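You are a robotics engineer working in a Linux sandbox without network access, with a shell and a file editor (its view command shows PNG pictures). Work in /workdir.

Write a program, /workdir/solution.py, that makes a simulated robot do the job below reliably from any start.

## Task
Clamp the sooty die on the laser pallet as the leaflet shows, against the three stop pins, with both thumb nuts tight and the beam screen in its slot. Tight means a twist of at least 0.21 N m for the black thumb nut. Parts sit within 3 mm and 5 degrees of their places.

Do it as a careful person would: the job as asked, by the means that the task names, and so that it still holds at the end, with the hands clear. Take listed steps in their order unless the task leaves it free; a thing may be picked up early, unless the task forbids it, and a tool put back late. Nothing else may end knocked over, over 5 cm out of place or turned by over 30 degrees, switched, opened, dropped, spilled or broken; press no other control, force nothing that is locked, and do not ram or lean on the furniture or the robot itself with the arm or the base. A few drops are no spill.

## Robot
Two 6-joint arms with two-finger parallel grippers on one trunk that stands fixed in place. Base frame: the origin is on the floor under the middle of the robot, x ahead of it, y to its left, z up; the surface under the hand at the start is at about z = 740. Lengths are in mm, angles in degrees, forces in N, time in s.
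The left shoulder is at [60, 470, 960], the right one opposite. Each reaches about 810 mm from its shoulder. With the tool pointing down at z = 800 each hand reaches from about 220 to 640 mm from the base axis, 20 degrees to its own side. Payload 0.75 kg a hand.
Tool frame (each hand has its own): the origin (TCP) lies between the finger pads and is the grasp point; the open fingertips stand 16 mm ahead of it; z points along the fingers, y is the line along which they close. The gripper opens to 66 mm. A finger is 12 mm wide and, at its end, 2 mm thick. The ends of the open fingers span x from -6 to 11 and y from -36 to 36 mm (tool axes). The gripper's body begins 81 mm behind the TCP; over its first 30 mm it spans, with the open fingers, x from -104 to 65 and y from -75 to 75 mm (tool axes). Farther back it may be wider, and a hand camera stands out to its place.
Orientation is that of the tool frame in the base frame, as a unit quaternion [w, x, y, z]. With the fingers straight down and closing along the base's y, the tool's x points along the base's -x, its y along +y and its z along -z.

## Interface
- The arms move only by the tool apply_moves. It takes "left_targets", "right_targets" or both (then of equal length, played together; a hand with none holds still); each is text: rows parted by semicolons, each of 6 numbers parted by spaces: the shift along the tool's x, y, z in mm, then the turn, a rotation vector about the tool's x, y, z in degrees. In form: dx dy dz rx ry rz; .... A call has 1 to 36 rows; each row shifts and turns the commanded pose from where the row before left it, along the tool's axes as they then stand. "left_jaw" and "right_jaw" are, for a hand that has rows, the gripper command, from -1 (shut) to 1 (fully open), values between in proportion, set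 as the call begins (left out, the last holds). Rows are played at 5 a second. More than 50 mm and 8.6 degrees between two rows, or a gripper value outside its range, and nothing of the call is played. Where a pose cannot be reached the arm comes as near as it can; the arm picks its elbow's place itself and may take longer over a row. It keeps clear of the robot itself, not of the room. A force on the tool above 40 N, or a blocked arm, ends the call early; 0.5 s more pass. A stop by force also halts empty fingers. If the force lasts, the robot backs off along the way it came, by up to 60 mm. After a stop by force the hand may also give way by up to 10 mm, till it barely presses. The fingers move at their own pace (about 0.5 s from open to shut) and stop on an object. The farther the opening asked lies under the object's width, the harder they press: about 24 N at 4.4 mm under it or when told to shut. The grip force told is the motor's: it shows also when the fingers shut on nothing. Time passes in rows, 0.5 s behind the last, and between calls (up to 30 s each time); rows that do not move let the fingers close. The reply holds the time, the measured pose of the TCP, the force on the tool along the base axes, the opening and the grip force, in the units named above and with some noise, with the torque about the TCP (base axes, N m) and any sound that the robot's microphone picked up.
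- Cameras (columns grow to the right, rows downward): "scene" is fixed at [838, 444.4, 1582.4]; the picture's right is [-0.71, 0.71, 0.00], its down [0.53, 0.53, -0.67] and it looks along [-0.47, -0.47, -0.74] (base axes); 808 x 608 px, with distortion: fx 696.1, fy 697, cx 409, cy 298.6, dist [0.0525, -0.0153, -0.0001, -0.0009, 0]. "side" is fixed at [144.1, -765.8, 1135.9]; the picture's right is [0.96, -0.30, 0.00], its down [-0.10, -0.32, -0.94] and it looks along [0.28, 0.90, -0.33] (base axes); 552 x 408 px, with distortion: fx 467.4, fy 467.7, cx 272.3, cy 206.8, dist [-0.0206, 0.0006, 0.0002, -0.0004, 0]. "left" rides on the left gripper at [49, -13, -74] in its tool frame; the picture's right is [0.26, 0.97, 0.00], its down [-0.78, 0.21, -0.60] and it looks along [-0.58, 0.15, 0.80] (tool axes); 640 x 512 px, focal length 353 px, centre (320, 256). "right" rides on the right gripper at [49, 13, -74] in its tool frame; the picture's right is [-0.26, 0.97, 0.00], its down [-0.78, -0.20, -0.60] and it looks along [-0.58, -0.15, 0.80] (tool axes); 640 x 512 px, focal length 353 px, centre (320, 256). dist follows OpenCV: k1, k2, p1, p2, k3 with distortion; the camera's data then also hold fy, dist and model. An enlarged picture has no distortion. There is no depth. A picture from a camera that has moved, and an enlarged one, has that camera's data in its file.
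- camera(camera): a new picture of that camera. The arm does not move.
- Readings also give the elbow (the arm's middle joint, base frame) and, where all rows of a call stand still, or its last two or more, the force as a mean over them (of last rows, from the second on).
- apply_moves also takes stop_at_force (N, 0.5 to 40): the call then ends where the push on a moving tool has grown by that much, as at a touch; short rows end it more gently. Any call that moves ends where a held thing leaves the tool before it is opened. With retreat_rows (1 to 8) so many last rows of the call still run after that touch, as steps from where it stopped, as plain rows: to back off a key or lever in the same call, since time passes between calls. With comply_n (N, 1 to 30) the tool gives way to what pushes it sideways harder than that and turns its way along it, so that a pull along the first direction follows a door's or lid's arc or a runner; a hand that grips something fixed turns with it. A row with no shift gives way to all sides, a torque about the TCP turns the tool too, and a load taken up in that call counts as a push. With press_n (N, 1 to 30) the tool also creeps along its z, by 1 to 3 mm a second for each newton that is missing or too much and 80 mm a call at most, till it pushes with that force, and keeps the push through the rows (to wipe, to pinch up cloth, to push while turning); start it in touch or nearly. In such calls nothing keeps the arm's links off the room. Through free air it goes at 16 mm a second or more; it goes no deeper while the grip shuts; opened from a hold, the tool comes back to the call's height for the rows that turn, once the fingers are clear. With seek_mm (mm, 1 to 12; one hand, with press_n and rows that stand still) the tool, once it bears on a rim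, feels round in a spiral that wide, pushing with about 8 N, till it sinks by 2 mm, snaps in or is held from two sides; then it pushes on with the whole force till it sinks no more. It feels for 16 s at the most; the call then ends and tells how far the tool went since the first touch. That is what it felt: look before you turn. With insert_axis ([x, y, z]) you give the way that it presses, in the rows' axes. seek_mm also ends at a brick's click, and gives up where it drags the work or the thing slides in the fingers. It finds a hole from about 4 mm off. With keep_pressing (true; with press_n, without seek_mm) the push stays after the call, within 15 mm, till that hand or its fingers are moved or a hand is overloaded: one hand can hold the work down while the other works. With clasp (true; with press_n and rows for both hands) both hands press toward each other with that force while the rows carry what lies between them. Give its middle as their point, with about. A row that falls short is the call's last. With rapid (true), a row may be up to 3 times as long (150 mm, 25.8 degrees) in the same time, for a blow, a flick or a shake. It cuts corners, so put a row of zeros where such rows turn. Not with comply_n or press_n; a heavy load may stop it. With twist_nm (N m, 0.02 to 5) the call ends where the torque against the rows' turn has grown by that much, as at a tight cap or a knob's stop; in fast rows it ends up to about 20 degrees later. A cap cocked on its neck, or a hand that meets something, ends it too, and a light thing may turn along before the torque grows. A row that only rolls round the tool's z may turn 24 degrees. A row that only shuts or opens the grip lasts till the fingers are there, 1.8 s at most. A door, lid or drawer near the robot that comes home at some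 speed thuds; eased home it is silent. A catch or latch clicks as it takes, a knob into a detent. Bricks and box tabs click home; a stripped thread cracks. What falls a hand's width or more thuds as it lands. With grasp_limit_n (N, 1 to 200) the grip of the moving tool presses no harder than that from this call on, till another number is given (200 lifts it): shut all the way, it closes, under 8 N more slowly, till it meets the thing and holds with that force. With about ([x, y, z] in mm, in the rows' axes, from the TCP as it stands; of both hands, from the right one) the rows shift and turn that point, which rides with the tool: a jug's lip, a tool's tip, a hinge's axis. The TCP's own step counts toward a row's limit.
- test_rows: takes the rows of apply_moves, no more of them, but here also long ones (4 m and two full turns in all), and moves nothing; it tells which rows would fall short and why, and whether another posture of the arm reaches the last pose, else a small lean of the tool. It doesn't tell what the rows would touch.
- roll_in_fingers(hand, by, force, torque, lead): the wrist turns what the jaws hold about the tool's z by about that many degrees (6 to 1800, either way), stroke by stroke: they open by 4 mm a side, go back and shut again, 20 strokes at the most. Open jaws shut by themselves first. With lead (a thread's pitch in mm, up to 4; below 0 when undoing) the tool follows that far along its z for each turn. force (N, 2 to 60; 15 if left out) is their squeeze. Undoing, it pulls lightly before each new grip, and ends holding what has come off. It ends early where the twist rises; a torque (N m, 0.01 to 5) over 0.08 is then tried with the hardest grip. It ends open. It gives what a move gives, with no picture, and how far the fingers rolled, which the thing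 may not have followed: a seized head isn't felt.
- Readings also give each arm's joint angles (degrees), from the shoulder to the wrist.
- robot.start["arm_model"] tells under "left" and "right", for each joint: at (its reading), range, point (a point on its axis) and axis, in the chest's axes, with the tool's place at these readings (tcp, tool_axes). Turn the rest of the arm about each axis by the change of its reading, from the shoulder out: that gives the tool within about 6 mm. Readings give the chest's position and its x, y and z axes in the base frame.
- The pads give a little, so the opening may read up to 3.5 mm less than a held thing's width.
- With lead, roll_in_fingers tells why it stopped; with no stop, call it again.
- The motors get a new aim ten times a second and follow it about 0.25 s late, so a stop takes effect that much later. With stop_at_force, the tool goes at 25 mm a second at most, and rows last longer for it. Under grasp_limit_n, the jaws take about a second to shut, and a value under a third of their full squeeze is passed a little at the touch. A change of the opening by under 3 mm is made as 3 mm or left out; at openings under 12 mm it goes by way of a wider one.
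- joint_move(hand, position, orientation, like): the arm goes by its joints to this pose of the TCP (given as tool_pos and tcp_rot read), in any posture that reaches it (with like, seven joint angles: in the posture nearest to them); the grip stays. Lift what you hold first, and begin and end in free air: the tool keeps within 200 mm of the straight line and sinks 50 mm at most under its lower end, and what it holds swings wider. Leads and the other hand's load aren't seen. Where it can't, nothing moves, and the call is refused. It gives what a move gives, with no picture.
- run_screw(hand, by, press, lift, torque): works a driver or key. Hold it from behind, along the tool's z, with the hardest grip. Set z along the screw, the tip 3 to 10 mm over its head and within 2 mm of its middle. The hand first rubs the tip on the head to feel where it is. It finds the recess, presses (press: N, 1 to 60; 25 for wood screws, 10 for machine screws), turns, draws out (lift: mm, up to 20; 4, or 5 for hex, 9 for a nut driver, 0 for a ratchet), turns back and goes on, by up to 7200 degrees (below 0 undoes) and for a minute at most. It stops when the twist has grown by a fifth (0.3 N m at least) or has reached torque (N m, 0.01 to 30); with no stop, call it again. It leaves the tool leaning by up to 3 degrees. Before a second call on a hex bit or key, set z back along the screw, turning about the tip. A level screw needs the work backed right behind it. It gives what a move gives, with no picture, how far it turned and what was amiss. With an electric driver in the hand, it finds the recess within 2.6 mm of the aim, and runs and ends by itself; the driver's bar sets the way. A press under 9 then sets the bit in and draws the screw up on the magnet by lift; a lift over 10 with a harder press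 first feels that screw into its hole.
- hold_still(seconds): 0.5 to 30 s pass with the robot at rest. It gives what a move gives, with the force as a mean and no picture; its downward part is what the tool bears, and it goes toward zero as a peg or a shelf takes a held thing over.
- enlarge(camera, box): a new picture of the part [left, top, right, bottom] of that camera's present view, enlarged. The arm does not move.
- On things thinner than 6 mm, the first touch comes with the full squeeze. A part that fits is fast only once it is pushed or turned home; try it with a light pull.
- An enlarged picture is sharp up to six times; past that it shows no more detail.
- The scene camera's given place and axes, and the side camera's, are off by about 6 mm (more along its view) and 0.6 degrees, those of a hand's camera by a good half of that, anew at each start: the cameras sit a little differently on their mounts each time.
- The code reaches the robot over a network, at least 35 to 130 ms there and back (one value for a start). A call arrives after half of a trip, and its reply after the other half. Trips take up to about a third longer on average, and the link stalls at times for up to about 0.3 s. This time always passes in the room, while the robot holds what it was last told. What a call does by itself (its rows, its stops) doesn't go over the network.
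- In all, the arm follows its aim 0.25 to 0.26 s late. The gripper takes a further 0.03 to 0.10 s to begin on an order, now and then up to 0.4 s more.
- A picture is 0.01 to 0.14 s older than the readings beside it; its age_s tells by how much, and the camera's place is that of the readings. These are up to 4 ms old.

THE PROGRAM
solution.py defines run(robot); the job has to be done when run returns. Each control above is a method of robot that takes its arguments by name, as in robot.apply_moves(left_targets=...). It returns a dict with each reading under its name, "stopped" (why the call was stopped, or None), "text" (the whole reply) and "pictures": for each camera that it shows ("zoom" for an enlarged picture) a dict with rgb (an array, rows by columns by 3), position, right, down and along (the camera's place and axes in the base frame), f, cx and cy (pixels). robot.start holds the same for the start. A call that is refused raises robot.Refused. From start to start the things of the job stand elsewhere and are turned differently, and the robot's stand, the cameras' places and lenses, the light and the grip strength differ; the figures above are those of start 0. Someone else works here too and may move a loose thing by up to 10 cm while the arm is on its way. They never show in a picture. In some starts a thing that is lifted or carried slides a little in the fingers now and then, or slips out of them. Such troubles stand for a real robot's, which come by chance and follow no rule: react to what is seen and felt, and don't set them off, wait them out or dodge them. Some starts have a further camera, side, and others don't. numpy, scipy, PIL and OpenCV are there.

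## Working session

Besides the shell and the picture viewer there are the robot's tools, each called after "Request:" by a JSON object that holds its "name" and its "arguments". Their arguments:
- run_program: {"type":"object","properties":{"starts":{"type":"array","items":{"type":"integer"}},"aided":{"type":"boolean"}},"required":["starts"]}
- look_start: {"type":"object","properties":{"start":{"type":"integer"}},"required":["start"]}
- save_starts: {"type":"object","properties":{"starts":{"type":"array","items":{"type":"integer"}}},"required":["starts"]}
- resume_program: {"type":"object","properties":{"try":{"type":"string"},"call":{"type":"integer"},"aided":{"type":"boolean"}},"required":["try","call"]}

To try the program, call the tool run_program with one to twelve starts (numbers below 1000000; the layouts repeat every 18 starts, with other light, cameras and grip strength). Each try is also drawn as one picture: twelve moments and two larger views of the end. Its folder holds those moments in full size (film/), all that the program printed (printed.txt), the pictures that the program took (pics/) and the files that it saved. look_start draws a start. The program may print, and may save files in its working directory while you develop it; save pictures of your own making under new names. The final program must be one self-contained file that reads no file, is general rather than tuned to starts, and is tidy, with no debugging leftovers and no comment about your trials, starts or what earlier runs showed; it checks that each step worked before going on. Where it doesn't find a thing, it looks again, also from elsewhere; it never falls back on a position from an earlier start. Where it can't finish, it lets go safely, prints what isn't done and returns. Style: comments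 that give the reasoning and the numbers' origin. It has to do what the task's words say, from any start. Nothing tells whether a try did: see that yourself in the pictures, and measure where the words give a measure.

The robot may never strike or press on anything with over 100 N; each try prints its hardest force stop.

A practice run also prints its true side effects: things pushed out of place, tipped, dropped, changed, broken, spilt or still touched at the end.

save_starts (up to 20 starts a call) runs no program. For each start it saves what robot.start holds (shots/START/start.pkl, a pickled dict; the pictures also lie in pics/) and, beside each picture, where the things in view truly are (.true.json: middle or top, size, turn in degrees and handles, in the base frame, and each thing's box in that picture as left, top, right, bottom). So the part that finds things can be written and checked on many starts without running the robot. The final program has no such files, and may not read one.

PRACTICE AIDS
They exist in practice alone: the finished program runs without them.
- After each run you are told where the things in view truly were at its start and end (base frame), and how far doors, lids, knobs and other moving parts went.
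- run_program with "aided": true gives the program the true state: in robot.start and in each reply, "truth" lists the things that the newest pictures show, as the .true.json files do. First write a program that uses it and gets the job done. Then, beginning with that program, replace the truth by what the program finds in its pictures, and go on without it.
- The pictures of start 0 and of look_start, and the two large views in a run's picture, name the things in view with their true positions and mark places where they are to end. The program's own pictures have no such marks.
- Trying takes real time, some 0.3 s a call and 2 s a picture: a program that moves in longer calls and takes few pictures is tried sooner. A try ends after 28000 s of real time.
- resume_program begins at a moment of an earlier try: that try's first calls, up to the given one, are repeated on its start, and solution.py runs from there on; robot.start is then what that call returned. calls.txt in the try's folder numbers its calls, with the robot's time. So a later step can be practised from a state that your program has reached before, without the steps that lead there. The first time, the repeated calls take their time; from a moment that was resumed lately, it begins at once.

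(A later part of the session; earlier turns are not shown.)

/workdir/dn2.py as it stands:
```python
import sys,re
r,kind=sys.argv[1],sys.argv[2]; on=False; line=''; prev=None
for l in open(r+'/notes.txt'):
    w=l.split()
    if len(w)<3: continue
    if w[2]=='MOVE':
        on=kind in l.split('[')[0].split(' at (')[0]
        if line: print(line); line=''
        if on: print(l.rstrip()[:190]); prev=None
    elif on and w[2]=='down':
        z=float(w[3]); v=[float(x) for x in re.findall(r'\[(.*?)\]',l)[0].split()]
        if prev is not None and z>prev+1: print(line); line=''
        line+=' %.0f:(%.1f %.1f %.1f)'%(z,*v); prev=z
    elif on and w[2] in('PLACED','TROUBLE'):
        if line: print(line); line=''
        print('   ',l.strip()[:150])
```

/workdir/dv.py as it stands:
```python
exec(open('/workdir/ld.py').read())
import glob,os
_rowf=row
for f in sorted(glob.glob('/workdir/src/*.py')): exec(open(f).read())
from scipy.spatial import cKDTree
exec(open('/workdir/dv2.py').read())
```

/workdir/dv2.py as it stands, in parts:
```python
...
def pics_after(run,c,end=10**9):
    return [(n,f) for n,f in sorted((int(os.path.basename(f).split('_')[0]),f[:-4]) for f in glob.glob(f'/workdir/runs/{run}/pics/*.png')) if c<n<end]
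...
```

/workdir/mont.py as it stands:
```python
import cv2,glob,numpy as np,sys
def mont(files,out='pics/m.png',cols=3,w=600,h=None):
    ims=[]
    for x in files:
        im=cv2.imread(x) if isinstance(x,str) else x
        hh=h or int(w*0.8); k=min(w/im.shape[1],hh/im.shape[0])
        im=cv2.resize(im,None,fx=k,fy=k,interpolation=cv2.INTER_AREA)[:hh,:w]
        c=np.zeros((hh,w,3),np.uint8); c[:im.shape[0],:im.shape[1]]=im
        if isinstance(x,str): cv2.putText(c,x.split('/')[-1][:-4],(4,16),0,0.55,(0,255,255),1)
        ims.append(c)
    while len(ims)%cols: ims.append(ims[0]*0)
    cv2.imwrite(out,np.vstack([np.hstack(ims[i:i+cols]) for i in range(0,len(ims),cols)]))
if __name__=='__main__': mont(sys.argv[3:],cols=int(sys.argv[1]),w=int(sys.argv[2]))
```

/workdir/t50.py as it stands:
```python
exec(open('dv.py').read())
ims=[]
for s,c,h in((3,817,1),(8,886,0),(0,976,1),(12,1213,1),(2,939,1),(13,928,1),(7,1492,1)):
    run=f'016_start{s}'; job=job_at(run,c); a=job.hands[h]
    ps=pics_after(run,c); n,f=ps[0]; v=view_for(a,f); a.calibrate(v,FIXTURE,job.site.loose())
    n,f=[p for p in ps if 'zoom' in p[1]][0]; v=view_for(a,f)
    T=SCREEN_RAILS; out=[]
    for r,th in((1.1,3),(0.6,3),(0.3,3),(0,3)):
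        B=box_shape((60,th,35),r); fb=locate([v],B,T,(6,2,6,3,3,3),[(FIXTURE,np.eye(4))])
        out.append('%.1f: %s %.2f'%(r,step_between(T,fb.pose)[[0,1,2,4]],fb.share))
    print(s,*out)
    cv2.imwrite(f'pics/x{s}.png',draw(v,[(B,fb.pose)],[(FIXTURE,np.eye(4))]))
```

View /workdir/pics/m.png

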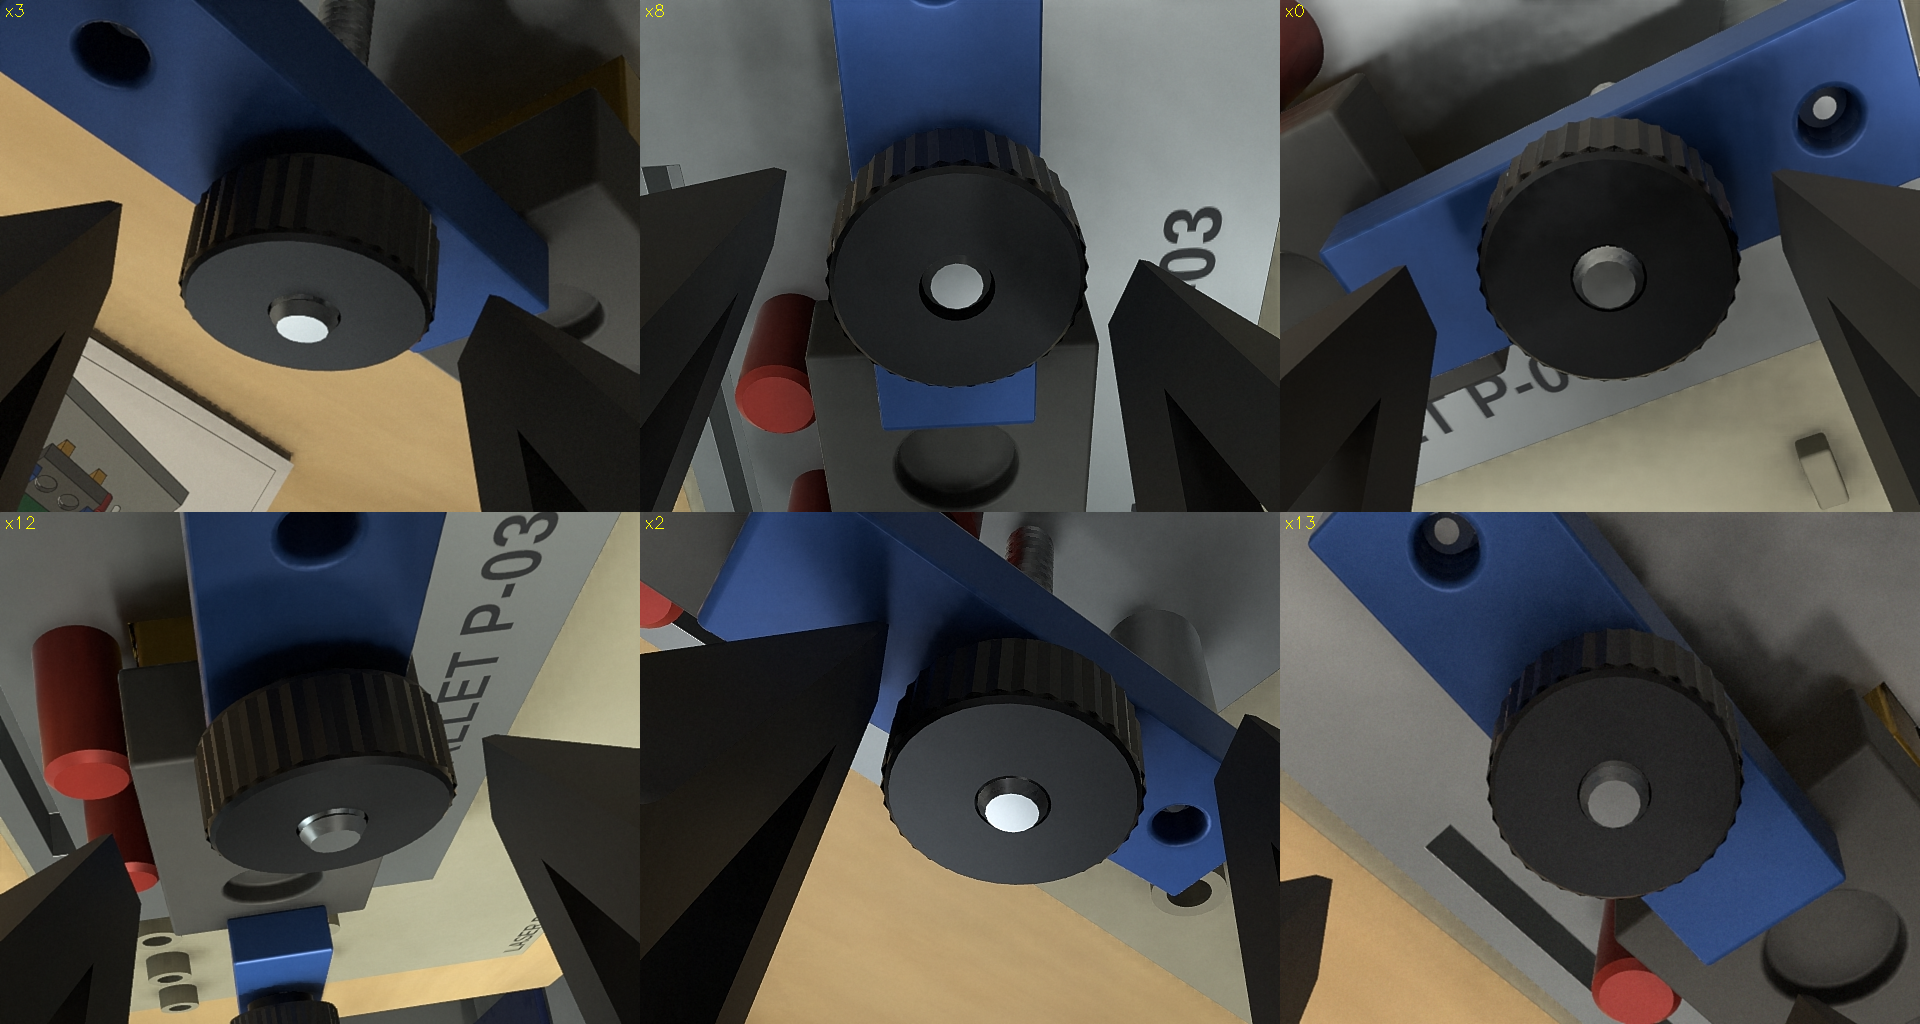

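```bash
cd /workdir; cat >> dv2.py <<'E'
def pics_from(run,call):
    """(note, file) for the pictures taken after a checkpoint"""
    L=open(f'/workdir/runs/{run}/notes.txt').read().split('\n'); k=[i for i,l in enumerate(L) if ' CHECKPOINT %d '%call in l][0]
    z=[l for l in L[k:] if len(l.split())>2 and l.split()[2] in('measure','candidate','calibrate')]
    return list(zip(z,[f for n,f in pics_after(run,0)][-len(z):]))
E
sed -i "s/ps=pics_after(run,c)/ps=pics_from(run,c)/" t50.py; python t50.py; python mont.py 3 640 pics/x{3,8,0,12,2,13}.png
```

```text
3 1.1: [-6.9   0.84  5.76  2.09] 0.90 0.6: [-2.71  0.15  2.63  0.83] 0.90 0.3: [-0.2  -0.25  0.8   0.05] 0.90 0.0: [ 2.2  -0.66 -1.02 -0.65] 0.90
8 1.1: [ 6.82  0.43  4.73 -1.92] 0.98 0.6: [ 2.73 -0.34  1.95 -0.88] 0.98 0.3: [ 0.26 -0.81  0.3  -0.23] 0.99 0.0: [-2.15 -1.27 -1.29  0.41] 0.99
0 1.1: [ 3.02 -0.46  3.6  -1.25] 0.95 0.6: [ 0.38 -0.08  0.64  0.17] 0.97 0.3: [-1.7   0.3  -0.93  0.49] 0.92 0.0: [-3.92  0.72 -2.95  1.36] 0.93
12 1.1: [-7.38  0.67  4.67  1.63] 0.96 0.6: [-2.62  0.11  1.82  0.65] 0.95 0.3: [ 0.23 -0.27  0.18  0.01] 0.93 0.0: [ 3.06 -0.45 -1.5  -0.57] 0.93
2 1.1: [-5.87  0.5   3.05  1.94] 0.91 0.6: [-1.92 -0.3  -0.23  0.61] 0.94 0.3: [ 0.13 -0.71 -1.97 -0.05] 0.96 0.0: [ 2.38 -1.17 -3.84 -0.81] 0.96
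13 1.1: [-8.98  1.07  4.53  1.91] 0.97 0.6: [-4.95  0.39  1.88  0.89] 0.97 0.3: [-2.53 -0.02  0.31  0.27] 0.96 0.0: [-0.1  -0.44 -1.27 -0.35] 0.95
7 1.1: [-8.21  0.97  2.55  1.3 ] 0.98 0.6: [-3.58  0.18  0.15  0.51] 0.97 0.3: [-0.85 -0.28 -1.27  0.04] 0.94 0.0: [ 1.83 -0.73 -2.68 -0.4 ] 0.92
```

View /workdir/pics/m.png

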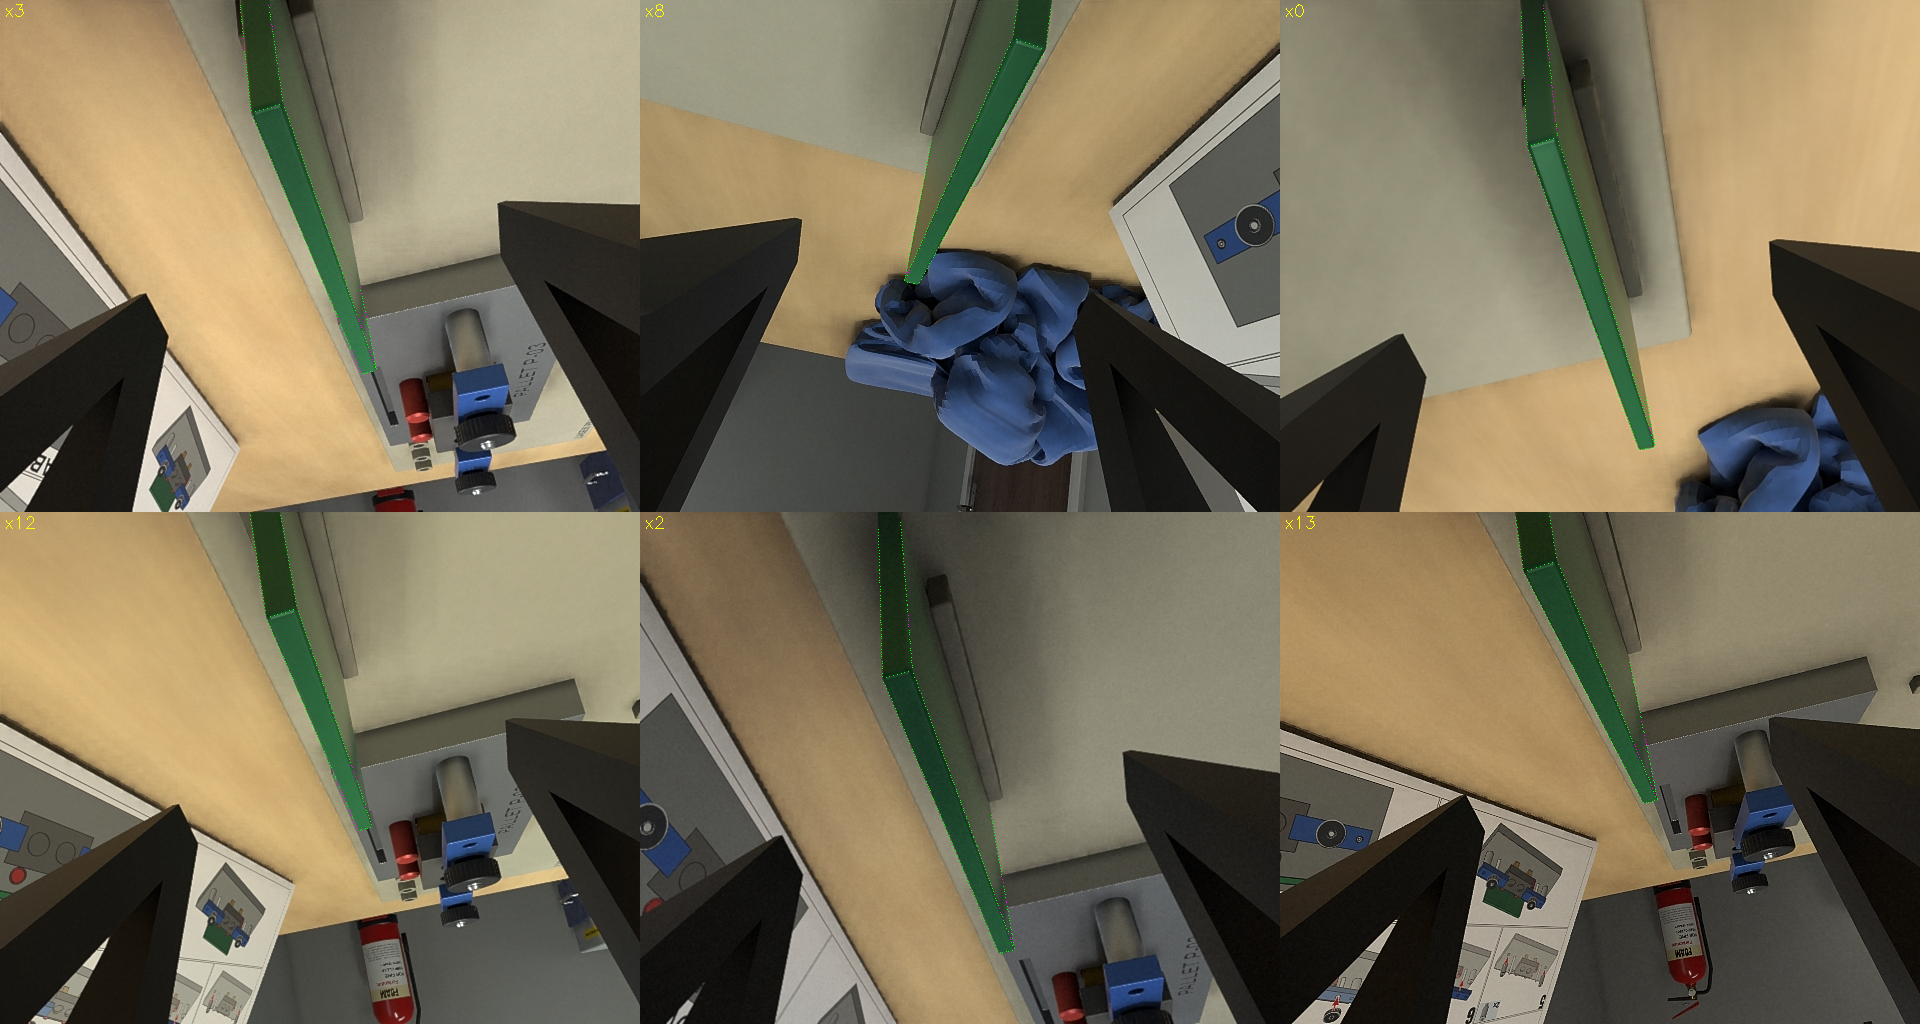

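```bash
cd /workdir; for s in 0 1 4 11 15 17; do echo == $s; python dn2.py runs/016_start$s " die" | grep -v MOVE | sed -E 's/^ *[0-9]+ +[0-9]+ //; s/the die at .*pallet//' | cut -c1-260 | head -12; done
```

```text
== 0
 12:(-0.9 -0.9 13.8) 10:(-1.7 -1.9 9.0) 8:(-1.5 -1.4 9.8) 8:(0.7 1.3 9.7) 8:(2.0 3.5 10.1) 6:(2.6 3.6 9.4) 3:(2.7 3.9 9.1)
 12:(-1.8 -2.6 10.6) 10:(-2.3 -3.3 8.9) 8:(-2.1 -2.9 8.8) 8:(-0.1 -1.3 8.4) 8:(2.4 3.8 10.1) 6:(2.2 3.8 9.7) 3:(2.0 3.5 9.8)
 12:(-2.0 -2.1 14.1) 10:(-1.8 -2.9 8.6) 8:(-1.5 -2.7 8.2) 8:(-1.3 0.2 7.3) 8:(2.2 1.8 8.1) 6:(1.4 0.5 5.3) 3:(0.7 -0.3 0.1) 0:(1.3 1.1 -0.1) -2:(1.4 1.1 -0.1)
PLACED die None [ 2.04 -2.05  0.13  0.17 -0.07  0.35]
 12:(-1.4 -2.3 12.7) 10:(-1.5 -2.2 10.3) 8:(-1.6 -2.1 8.2) 8:(-0.1 -0.5 8.3) 8:(1.2 1.3 7.6) 6:(1.9 1.8 5.4) 3:(1.5 0.8 3.6) 0:(0.6 1.2 -0.0) -2:(0.9 1.1 -0.3)
PLACED die None [ 1.94 -0.45  0.07 -0.03  0.14 -0.  ]
 12:(-2.1 -1.4 12.4) 10:(-2.3 -1.0 10.2) 8:(-1.1 -1.9 8.7) 8:(-0.4 -0.2 7.7) 8:(1.2 1.2 8.2) 6:(0.3 1.9 5.7) 3:(1.3 1.5 3.6) 0:(0.9 1.2 1.1) -2:(1.0 1.3 -0.2)
PLACED die None [ 2.13 -0.35  0.03 -0.02  0.15 -0.08]
 12:(-0.8 -1.5 12.0) 10:(-1.3 -0.0 8.1) 8:(-1.7 -0.6 8.3) 8:(0.7 -0.7 8.7) 8:(1.5 0.3 8.4) 6:(2.0 1.2 7.5) 3:(2.2 1.2 4.0) 0:(2.4 1.2 2.6) -2:(2.6 1.1 -0.4)
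PLACED die None [ 2.15 -1.2   0.04 -0.07  0.17  0.  ]
 12:(-0.7 -1.9 12.0) 10:(-1.6 -2.3 11.9) 8:(-1.0 -1.9 8.7) 8:(0.7 0.2 8.4) 8:(1.3 0.6 8.0) 6:(-0.1 1.7 3.9) 3:(1.3 1.0 3.2) 0:(1.1 0.9 0.0) -2:(1.5 0.6 -0.2)
PLACED die  [ 1.41 -0.72  0.12 -0.07  0.17 -0.06]
== 1
 12:(-11.5 1.9 16.5) 10:(-11.5 1.9 16.6)
 12:(-9.9 1.0 15.2) 10:(-10.0 1.3 15.2) 8:(-10.0 1.2 15.2)
 12:(-7.9 1.1 20.8) 12:(-9.6 2.3 15.4) 10:(-9.6 2.2 15.4) 8:(-8.7 2.4 15.4)
 12:(-46.9 12.2 14.4) 10:(-58.3 21.1 7.9) 8:(-49.7 9.3 7.7) 8:(-51.2 10.2 4.3) 8:(-46.0 6.1 11.9) 6:(-48.6 7.1 6.5) 3:(-45.0 3.9 12.5)
 12:(-85.2 53.0 55.1)
TROUBLE  does not go in
TROUBLE the left arm was stopped: stopped in row 6 (left hand): the held thing left the tool; the commanded pose is now the measured one
 12:(-0.7 -3.6 14.6) 10:(-1.3 -2.0 9.3) 8:(-1.2 -1.8 9.2) 8:(-0.9 -1.3 7.5) 8:(2.5 -0.8 8.7) 6:(1.2 0.2 5.7) 3:(0.2 1.2 0.8) 0:(1.1 0.5 1.3) -2:(1.2 0.5 0.4) -4:(1.6 -0.4 0.2) -7:(1.9 -0.8 -0.2)
PLACED die None [-1.12 -2.36  0.72 -0.38 -0.36 -0.16]
 12:(-2.3 -1.1 12.8) 10:(-2.2 -2.4 11.4) 8:(-2.0 -1.8 10.0) 8:(-1.0 0.1 6.8) 8:(1.1 1.6 7.6) 6:(0.3 1.6 3.8) 3:(0.7 1.1 3.9) 0:(1.7 0.3 2.9) -2:(1.7 -0.1 -0.1)
PLACED die None [ 1.05 -1.84  0.08 -0.36 -0.01 -0.26]
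 12:(-1.8 -1.1 13.5) 10:(-1.1 -1.0 11.0) 8:(-2.0 -2.1 9.2) 8:(-1.1 -0.2 7.0) 8:(1.3 1.9 7.4) 6:(0.9 -0.2 6.7) 3:(0.7 -0.0 4.6) 0:(1.2 0.6 1.8) -2:(1.2 -0.3 0.0) -4:(1.4 -0.3 -0.1)
== 4
 1:(0.4 0.4 2.8) -1:(-0.0 -0.4 -0.3)
PLACED die None [-1.    0.53 -0.31 -0.11 -0.66  0.37]
 12:(-0.4 -2.6 13.9) 10:(-1.6 -2.1 10.4) 8:(-1.1 -2.5 9.4) 8:(-0.2 0.1 4.2) 8:(1.1 2.3 5.1) 6:(2.3 1.3 6.3) 3:(1.5 0.9 3.4) 0:(2.1 0.7 1.2) -2:(1.8 1.1 0.5) -4:(1.9 1.0 0.4) -7:(2.2 0.8 0.5)
PLACED die None [ 0.31 -1.72  0.84 -0.21 -0.11 -0.05]
 12:(-2.3 -1.9 12.2) 10:(-2.7 -1.0 9.3) 8:(-3.1 -1.6 7.3) 8:(-1.7 -0.1 7.0) 8:(0.2 1.3 7.3) 6:(0.6 1.8 4.5) 3:(0.5 2.0 2.7) 0:(1.0 1.4 0.5) -2:(1.2 0.9 0.0) -4:(1.4 0.3 -0.1)
PLACED die None [ 0.55 -1.63  0.06  0.1   0.15  0.06]
 12:(-2.1 -1.0 12.7) 10:(-1.8 -1.9 10.4) 8:(-1.9 -1.6 9.5) 8:(-1.1 0.2 7.2) 8:(1.6 1.4 7.4) 6:(1.2 1.5 6.7) 3:(1.1 1.1 3.5) 0:(1.1 0.6 0.7) -2:(1.3 0.6 -0.3)
PLACED die None [ 0.57 -1.81  0.17  0.04  0.13 -0.18]
 12:(-2.1 -0.0 12.3) 10:(-1.2 -1.0 10.9) 8:(-1.8 -1.1 7.4) 8:(-0.8 -0.6 7.2) 8:(2.1 0.5 9.3) 6:(1.9 0.9 5.6) 3:(1.5 0.7 5.3) 0:(1.5 0.7 1.0) -2:(1.2 0.7 -0.2)
PLACED die None [ 1.11 -1.5   0.21 -0.    0.09 -0.14]
 12:(-0.8 -1.0 13.0) 10:(-0.8 -1.0 11.8) 8:(-2.3 -1.3 7.8) 8:(-0.9 0.1 7.8) 8:(-0.0 1.2 7.3) 6:(0.5 1.2 6.1) 3:(0.2 1.1 2.8) 0:(0.5 0.8 1.0) -2:(1.4 0.6 -0.2)
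PLACED die None [ 0.71 -1.71  0.27  0.09  0.11 -0.08]
== 11
 12:(-1.6 -2.0 12.6) 10:(-1.2 -1.8 8.9) 8:(-1.6 -2.2 5.9) 8:(-0.4 -0.9 4.9) 8:(1.0 0.9 4.2) 6:(1.0 1.3 5.9) 3:(0.1 0.1 0.0) 0:(0.5 0.3 0.2) -2:(1.5 0.9 0.6) -4:(1.9 1.3 0.6) -7:(2.2 2.3 0.5)
PLACED die None [ 1.85 -2.01  0.16  0.17  0.01 -0.25]
 12:(-2.6 0.4 10.4) 10:(-2.5 0.3 9.7) 8:(-2.0 -0.2 9.6) 8:(-1.2 0.8 7.2) 8:(2.5 1.7 8.6) 6:(0.1 0.9 6.4) 3:(0.3 1.0 4.3) 0:(1.3 0.6 2.6) -2:(1.2 0.9 0.2) -4:(2.1 0.3 -0.0)
PLACED die None [ 1.85 -1.67  0.2   0.13  0.1  -0.24]
 12:(-1.5 -1.3 13.7) 10:(-1.5 -1.2 10.1) 8:(-1.3 -1.0 8.8) 8:(-0.3 -0.4 6.6) 8:(1.6 1.7 6.6) 6:(1.8 1.5 6.8) 3:(1.6 1.1 3.2) 0:(1.5 0.9 1.8) -2:(1.7 0.7 -0.1)
PLACED die None [ 1.93 -1.3   0.14  0.08  0.11  0.11]
 12:(-0.7 -2.3 13.6) 10:(-1.8 -1.4 10.0) 8:(-1.9 -0.5 5.9) 8:(-0.3 -0.2 8.2) 8:(1.5 2.1 7.6) 6:(-0.1 1.9 3.3) 3:(0.2 1.6 3.2) 0:(0.7 1.0 0.3) -2:(1.7 0.2 -0.2)
PLACED die None [ 1.12 -1.7   0.13  0.11  0.14 -0.09]
 12:(-3.4 1.2 10.8) 10:(-4.2 1.1 8.3) 8:(-3.5 1.4 5.7) 8:(-0.6 1.6 6.2) 8:(0.5 2.5 7.0) 6:(-1.1 2.9 3.6) 3:(-0.8 2.0 1.9) 0:(0.2 1.3 0.6) -2:(1.3 0.5 0.3) -4:(1.9 -0.0 0.1) -7:(1.8 -0.1 0.1)
PLACED die None [ 1.48 -1.64  0.35  0.01  0.07  0.58]
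 12:(-1.8 -1.1 13.2) 10:(-1.5 -0.5 9.3) 8:(-0.8 -0.8 8.5) 8:(-0.1 0.2 8.7) 8:(0.8 0.9 8.8) 6:(0.3 1.8 4.3) 3:(0.5 1.6 1.9) 0:(0.8 1.6 1.9) -2:(1.0 1.3 -0.3)
PLACED die None [ 2.19 -1.05 -0.06 -0.04  0.08  0.12]
== 15
 1:(-0.0 -0.1 1.0) -1:(0.1 0.1 1.0) -3:(0.1 0.3 1.2) -6:(0.6 1.2 1.1)
PLACED die None [0.59 0.5  0.8  0.17 0.19 0.15]
 12:(0.3 -2.0 13.6) 10:(-0.6 -1.3 10.5) 8:(-1.4 -1.2 8.3) 8:(0.6 -0.8 8.2) 8:(0.4 0.8 8.0) 6:(3.2 -0.5 8.8) 3:(1.3 0.9 3.1) 0:(1.9 0.9 -0.1) -2:(1.8 0.7 -0.1)
PLACED die None [ 1.42 -1.29  0.18  0.17  0.13 -0.01]
 12:(-1.8 -0.8 13.2) 10:(-1.6 -0.9 12.2) 8:(-1.0 -0.6 8.1) 8:(-1.1 1.4 5.7) 8:(1.4 2.2 6.9) 6:(1.1 2.3 4.6) 3:(0.8 2.3 4.6) 0:(0.7 2.1 0.1) -2:(2.1 1.3 -0.0)
PLACED die None [ 1.62 -1.5   0.18  0.11  0.14  0.02]
 12:(-1.8 -0.7 11.3) 10:(-1.3 -0.9 10.9) 8:(-1.0 -1.8 9.4) 8:(0.8 0.7 9.1) 8:(1.4 1.2 9.4) 6:(1.6 1.2 9.4) 3:(2.2 1.1 4.4) 0:(1.1 1.7 1.8) -2:(2.3 0.8 -0.0)
PLACED die None [ 1.16 -1.68  0.13  0.11  0.11 -0.14]
 12:(-1.1 -1.1 13.3) 10:(-2.6 -0.7 9.4) 8:(-2.4 -0.9 9.3) 8:(-0.6 0.7 6.3) 8:(1.9 2.5 7.2) 6:(0.8 1.7 5.7) 3:(1.4 1.9 3.5) 0:(1.3 1.4 1.0) -2:(1.6 0.6 -0.1)
PLACED die None [ 1.32 -1.42  0.29  0.02  0.12  0.09]
 12:(-2.1 -1.3 13.1) 10:(-1.9 -1.5 10.7) 8:(-2.5 -1.5 9.4) 8:(-0.5 1.2 7.3) 8:(0.9 2.5 7.4) 6:(1.2 2.4 6.4) 3:(1.7 2.1 4.0) 0:(0.9 1.7 1.9) -2:(2.5 0.6 0.2) -4:(2.5 0.5 0.2) -7:(2.7 0.1 0.4)
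PLACED die None [ 0.83 -1.9   0.24  0.01  0.14  0.15]
== 17
 12:(-1.2 -1.4 13.3) 10:(-1.8 -1.7 8.9) 8:(-1.6 -1.9 8.5) 8:(1.4 1.1 9.4) 8:(2.8 2.3 9.5) 6:(3.1 2.6 9.2) 3:(3.2 2.6 9.2)
 12:(-2.0 -2.0 11.8) 10:(-1.9 -2.3 10.0) 8:(-1.8 -2.2 9.0) 8:(-0.6 -0.7 7.2) 8:(2.4 2.5 10.3) 6:(2.6 2.4 9.3) 3:(2.6 2.3 9.6)
 12:(-1.0 -0.9 12.6) 10:(-0.8 -1.1 11.8) 8:(-0.5 -0.7 11.6) 8:(-0.2 -0.2 9.4) 8:(2.0 1.9 9.7) 6:(2.8 2.8 9.4) 3:(2.9 2.9 9.3)
 12:(-2.2 -2.2 11.9) 10:(-2.0 -2.2 11.5) 8:(-2.0 -2.1 8.2) 8:(-0.6 -1.4 7.3) 8:(1.8 2.0 7.3) 6:(1.8 1.4 6.4) 3:(0.8 0.6 3.0) 0:(0.9 0.5 0.3) -2:(1.7 1.3 0.1) -4:(1.8 1.4 0.1) -7:(2.0 1.5 0.1)
PLACED die  [ 0.53 -0.98  0.55  0.63 -0.12  0.14]
```

```bash
cd /workdir; grep -h TROUBLE runs/016_start*/notes.txt | cut -c12- | sed 's/[0-9-]\+//g' | sort | uniq -c | sort -rn; for s in 1 12 2 17 7; do echo == $s; grep -n -B7 -E "TROUBLE" runs/016_start$s/notes.txt | grep -v -E "settle|snap| fit |down|stroke" | grep -B4 TROUBLE | grep -v -E "screen|die " | cut -c1-210 | head -40; done
```

```text
     23 TROUBLE the beam screen is not seen in the fingers
      9 TROUBLE the beam screen lies otherwise than thought
      5 TROUBLE the fingers did not get the thumb nut
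      4 TROUBLE the rest bar at (, ) on the pallet does not go in
      3 TROUBLE the rest bar is not where it was
      3 TROUBLE the left hand finds no free way
      3 TROUBLE the left arm was stopped: stopped in row  (left hand): the held thing left the tool; the commanded pose is now the measured one
      2 TROUBLE the left arm was stopped: stopped in row  (left hand): the arm was blocked; the commanded pose is now the measured one
      1 TROUBLE the thumb nut lies otherwise than thought
      1 TROUBLE the thumb nut is not where it was
      1 TROUBLE the stop pin lies otherwise than thought
      1 TROUBLE the stop pin is not where it was
      1 TROUBLE the rest bar is not where it was set down
      1 TROUBLE the left arm was stopped: stopped in row  (left hand): the arm was blocked (hand on something outside); the commanded pose is now the measured one
      1 TROUBLE the heel post is not seen in the fingers
      1 TROUBLE the die lies otherwise than thought
      1 TROUBLE the die at (, ) on the pallet does not go in
      1 TROUBLE the beam screen at (, ) on the pallet does not go in
== 1
370- 1095  105 calibrate left 0.98 196 [ 0.26 -0.43  0.08 -0.02  0.2  -0.18] [0.38 0.39 0.38 0.1  0.1  0.1 ]
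379- 1135  107 calibrate left 0.87 280 [-0.21 -0.27  0.21 -0.12  0.06 -0.14] [0.44 0.42 0.41 0.11 0.11 0.1 ]
385: 1146  110 TROUBLE the left arm was stopped: stopped in row 6 (left hand): the held thing left the tool; the commanded pose is now the measured one
--
738- 1850  166 CHECKPOINT 645 1026.90
739- 1851  166 MOVE left thumb nut 0.89 the thumb nut at (0, -70) on the pallet [-137.     28.15  -12.5 ] [ 56.36  30.   109.7  -22.25  24.39  42.22] [ 45.35  49.54  54.71   9.38  58.65 -31.5 ]
740- 1858  167 calibrate left 0.86 454 [-0.62  1.61  0.68  0.6   0.12  0.05] [0.59 0.6  0.46 0.11 0.11 0.1 ]
743- 1861  168 measure thumb nut 0.74 424 [ 0.29 -4.96  0.35 -0.06  0.32 -0.  ] [-136.71   23.19  -12.15]
745: 1861  168 TROUBLE the thumb nut lies otherwise than thought
--
755- 1888  172 measure thumb nut 0.76 390 [-0.14  0.03  0.82  0.01  0.03 -0.  ] [-137.22   22.84  -11.68]
759- 1892  172 shut 26.30 [ 3.07 -2.4  -0.15]
760: 1897  172 TROUBLE the left arm was stopped: stopped in row 4 (left hand): the held thing left the tool; the commanded pose is now the measured one
--
1074- 3510  214 measure thumb nut 0.11 45 [-0.43  0.08 -4.13 -0.49 -1.35 -0.  ] [ -0.34 -69.64  49.47]
1077: 3521  214 TROUBLE the fingers did not get the thumb nut
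1078- 3521  214 SWEEP left 19 [  0.09 -69.72  53.6 ] True
1079- 3526  215 calibrate left 0.65 108 [ 3.38  5.92  0.73 -0.28 -0.18  1.17] [0.2  0.21 0.36 0.09 0.08 0.06]
1081- 3530  215 measure thumb nut 0.54 263 [ 2.91 -2.24 -0.16  0.33 -0.69  0.  ] [  3.   -71.96  53.44]
1084: 3540  215 TROUBLE the fingers did not get the thumb nut
== 12
462- 1187  121 shut 16.90 [-1.45 -0.24 -0.18]
463- 1200  121 calibrate left 0.91 194 [ 0.39  0.71 -0.39  0.73 -0.44  0.12] [0.53 0.52 0.43 0.11 0.11 0.1 ]
467- 1202  121 measure heel post 0.00 0 [-0.15 -1.2   9.81  0.47 -6.24 -2.48] [  0.31 100.32  57.7 ]
469: 1202  121 TROUBLE the heel post is not seen in the fingers
--
715- 1956  296 calibrate left 0.90 230 [-0.5  -0.62  0.39 -0.26  0.09  0.03] [0.42 0.43 0.43 0.11 0.11 0.1 ]
716- 1956  296 LOOK left (80, 305) ['heel post']
718- 1959  297 candidate heel post 0.44 0.23 80 [-28.37 278.03   6.35] [ 0.02 -0.01 -1.  ]
719- 1961  297 candidate heel post 0.42 0.23 38 [ 44.31 301.52 -22.99] [-0.06  1.    0.  ]
720: 1966  297 TROUBLE the left arm was stopped: stopped in row 11 (left hand): the held thing left the tool; the commanded pose is now the measured one
--
1052- 2593  374 measure thumb nut 0.80 372 [-0.74 -0.23  0.54 -0.09  0.09 -0.  ] [-114.68   84.88  -11.96]
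1057- 2600  375 measure thumb nut 0.05 24 [ 5.67 -1.56  6.43 -2.44  1.67 -0.02] [-109.     83.32   -6.07]
1059: 2600  375 TROUBLE the thumb nut is not where it was
--
1336- 4094  412 CHECKPOINT 1213 2297.40
1338- 4106  412 calibrate right 0.90 353 [-0.25  0.01 -0.69  0.09  0.11 -0.2 ] [0.53 0.54 0.5  0.11 0.12 0.11]
--
1417- 4282  423 calibrate right 0.89 135 [ 0.27  0.58  0.19 -0.02 -0.04 -0.09] [0.22 0.26 0.25 0.09 0.09 0.07]
1423: 4284  425 TROUBLE the left hand finds no free way
1424: 4285  425 TROUBLE the left hand finds no free way
1425: 4285  425 TROUBLE the left hand finds no free way
== 2
162-  588   70 CHECKPOINT 144 267.40
163-  591   72 MOVE left stop pin 16.78 the stop pin at (-112, 290) on the pallet [ 80.32 269.36  -1.81] [ 8.41 58.3  60.23 42.94 75.48 64.8 ] [ 55.15  40.01 107.01 -45.94  69.66 150.31]
164-  599   72 calibrate left 0.83 641 [-0.68  0.51  0.78  0.27  0.31  0.05] [0.85 0.71 0.61 0.15 0.19 0.14]
167-  601   73 measure stop pin 0.55 182 [ 0.16  0.53  1.5   0.   -0.03 -0.  ] [ 80.48 268.83  -3.31]
169:  601   73 TROUBLE the stop pin lies otherwise than thought
--
939- 2450  186 measure thumb nut 0.13 40 [-0.34 -0.84 -7.32 -0.53 -0.08  0.  ] [-0.22 69.09 47.35]
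945: 2485  186 TROUBLE the left arm was stopped: stopped in row 18 (left hand): the arm was blocked; the commanded pose is now the measured one
== 17
177-  587   78 measure stop pin 0.69 262 [-0.22 -0.52 -0.45 -0.06  0.15 -0.  ] [111.13 314.6  -24.2 ]
182-  596   80 measure stop pin 0.00 0 [ 0.  0.  0. -0. -0. -0.] [111.13 314.6  -23.96]
184:  596   80 TROUBLE the stop pin is not where it was
--
375:  928  102 TROUBLE the rest bar at (0, 24) on the pallet does not go in
== 7
217-  681   70 CHECKPOINT 189 332.40
218-  681   70 MOVE left rest bar 1.49 the rest bar at (0, -24) on the pallet [-57.54 221.24  -9.22] [ 37.17  41.    86.12 -11.63  71.3  142.14] [ 53.53  58.31  48.3  -17.84  63.31  62.92]
219-  692   71 calibrate left 0.94 367 [ 0.18 -0.12  0.05 -0.11 -0.08 -0.08] [0.68 0.62 0.47 0.13 0.13 0.11]
222-  695   72 measure rest bar 0.00 0 [ 0.  0.  0.  0. -0.  0.] [-57.54 221.24  -9.22]
224:  695   72 TROUBLE the rest bar is not where it was
--
277-  808   81 CHECKPOINT 235 414.30
279-  827   85 calibrate right 0.86 535 [ 0.85  0.44 -0.67  0.36  0.04 -0.03] [1.33 1.34 0.97 0.24 0.3  0.27]
--
1499- 4710  265 CHECKPOINT 1492 2632.10
1501- 4728  265 calibrate right 0.66 301 [ 1.66  0.58  1.32 -0.41 -0.09  0.13] [0.68 0.65 0.61 0.13 0.14 0.13]
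```

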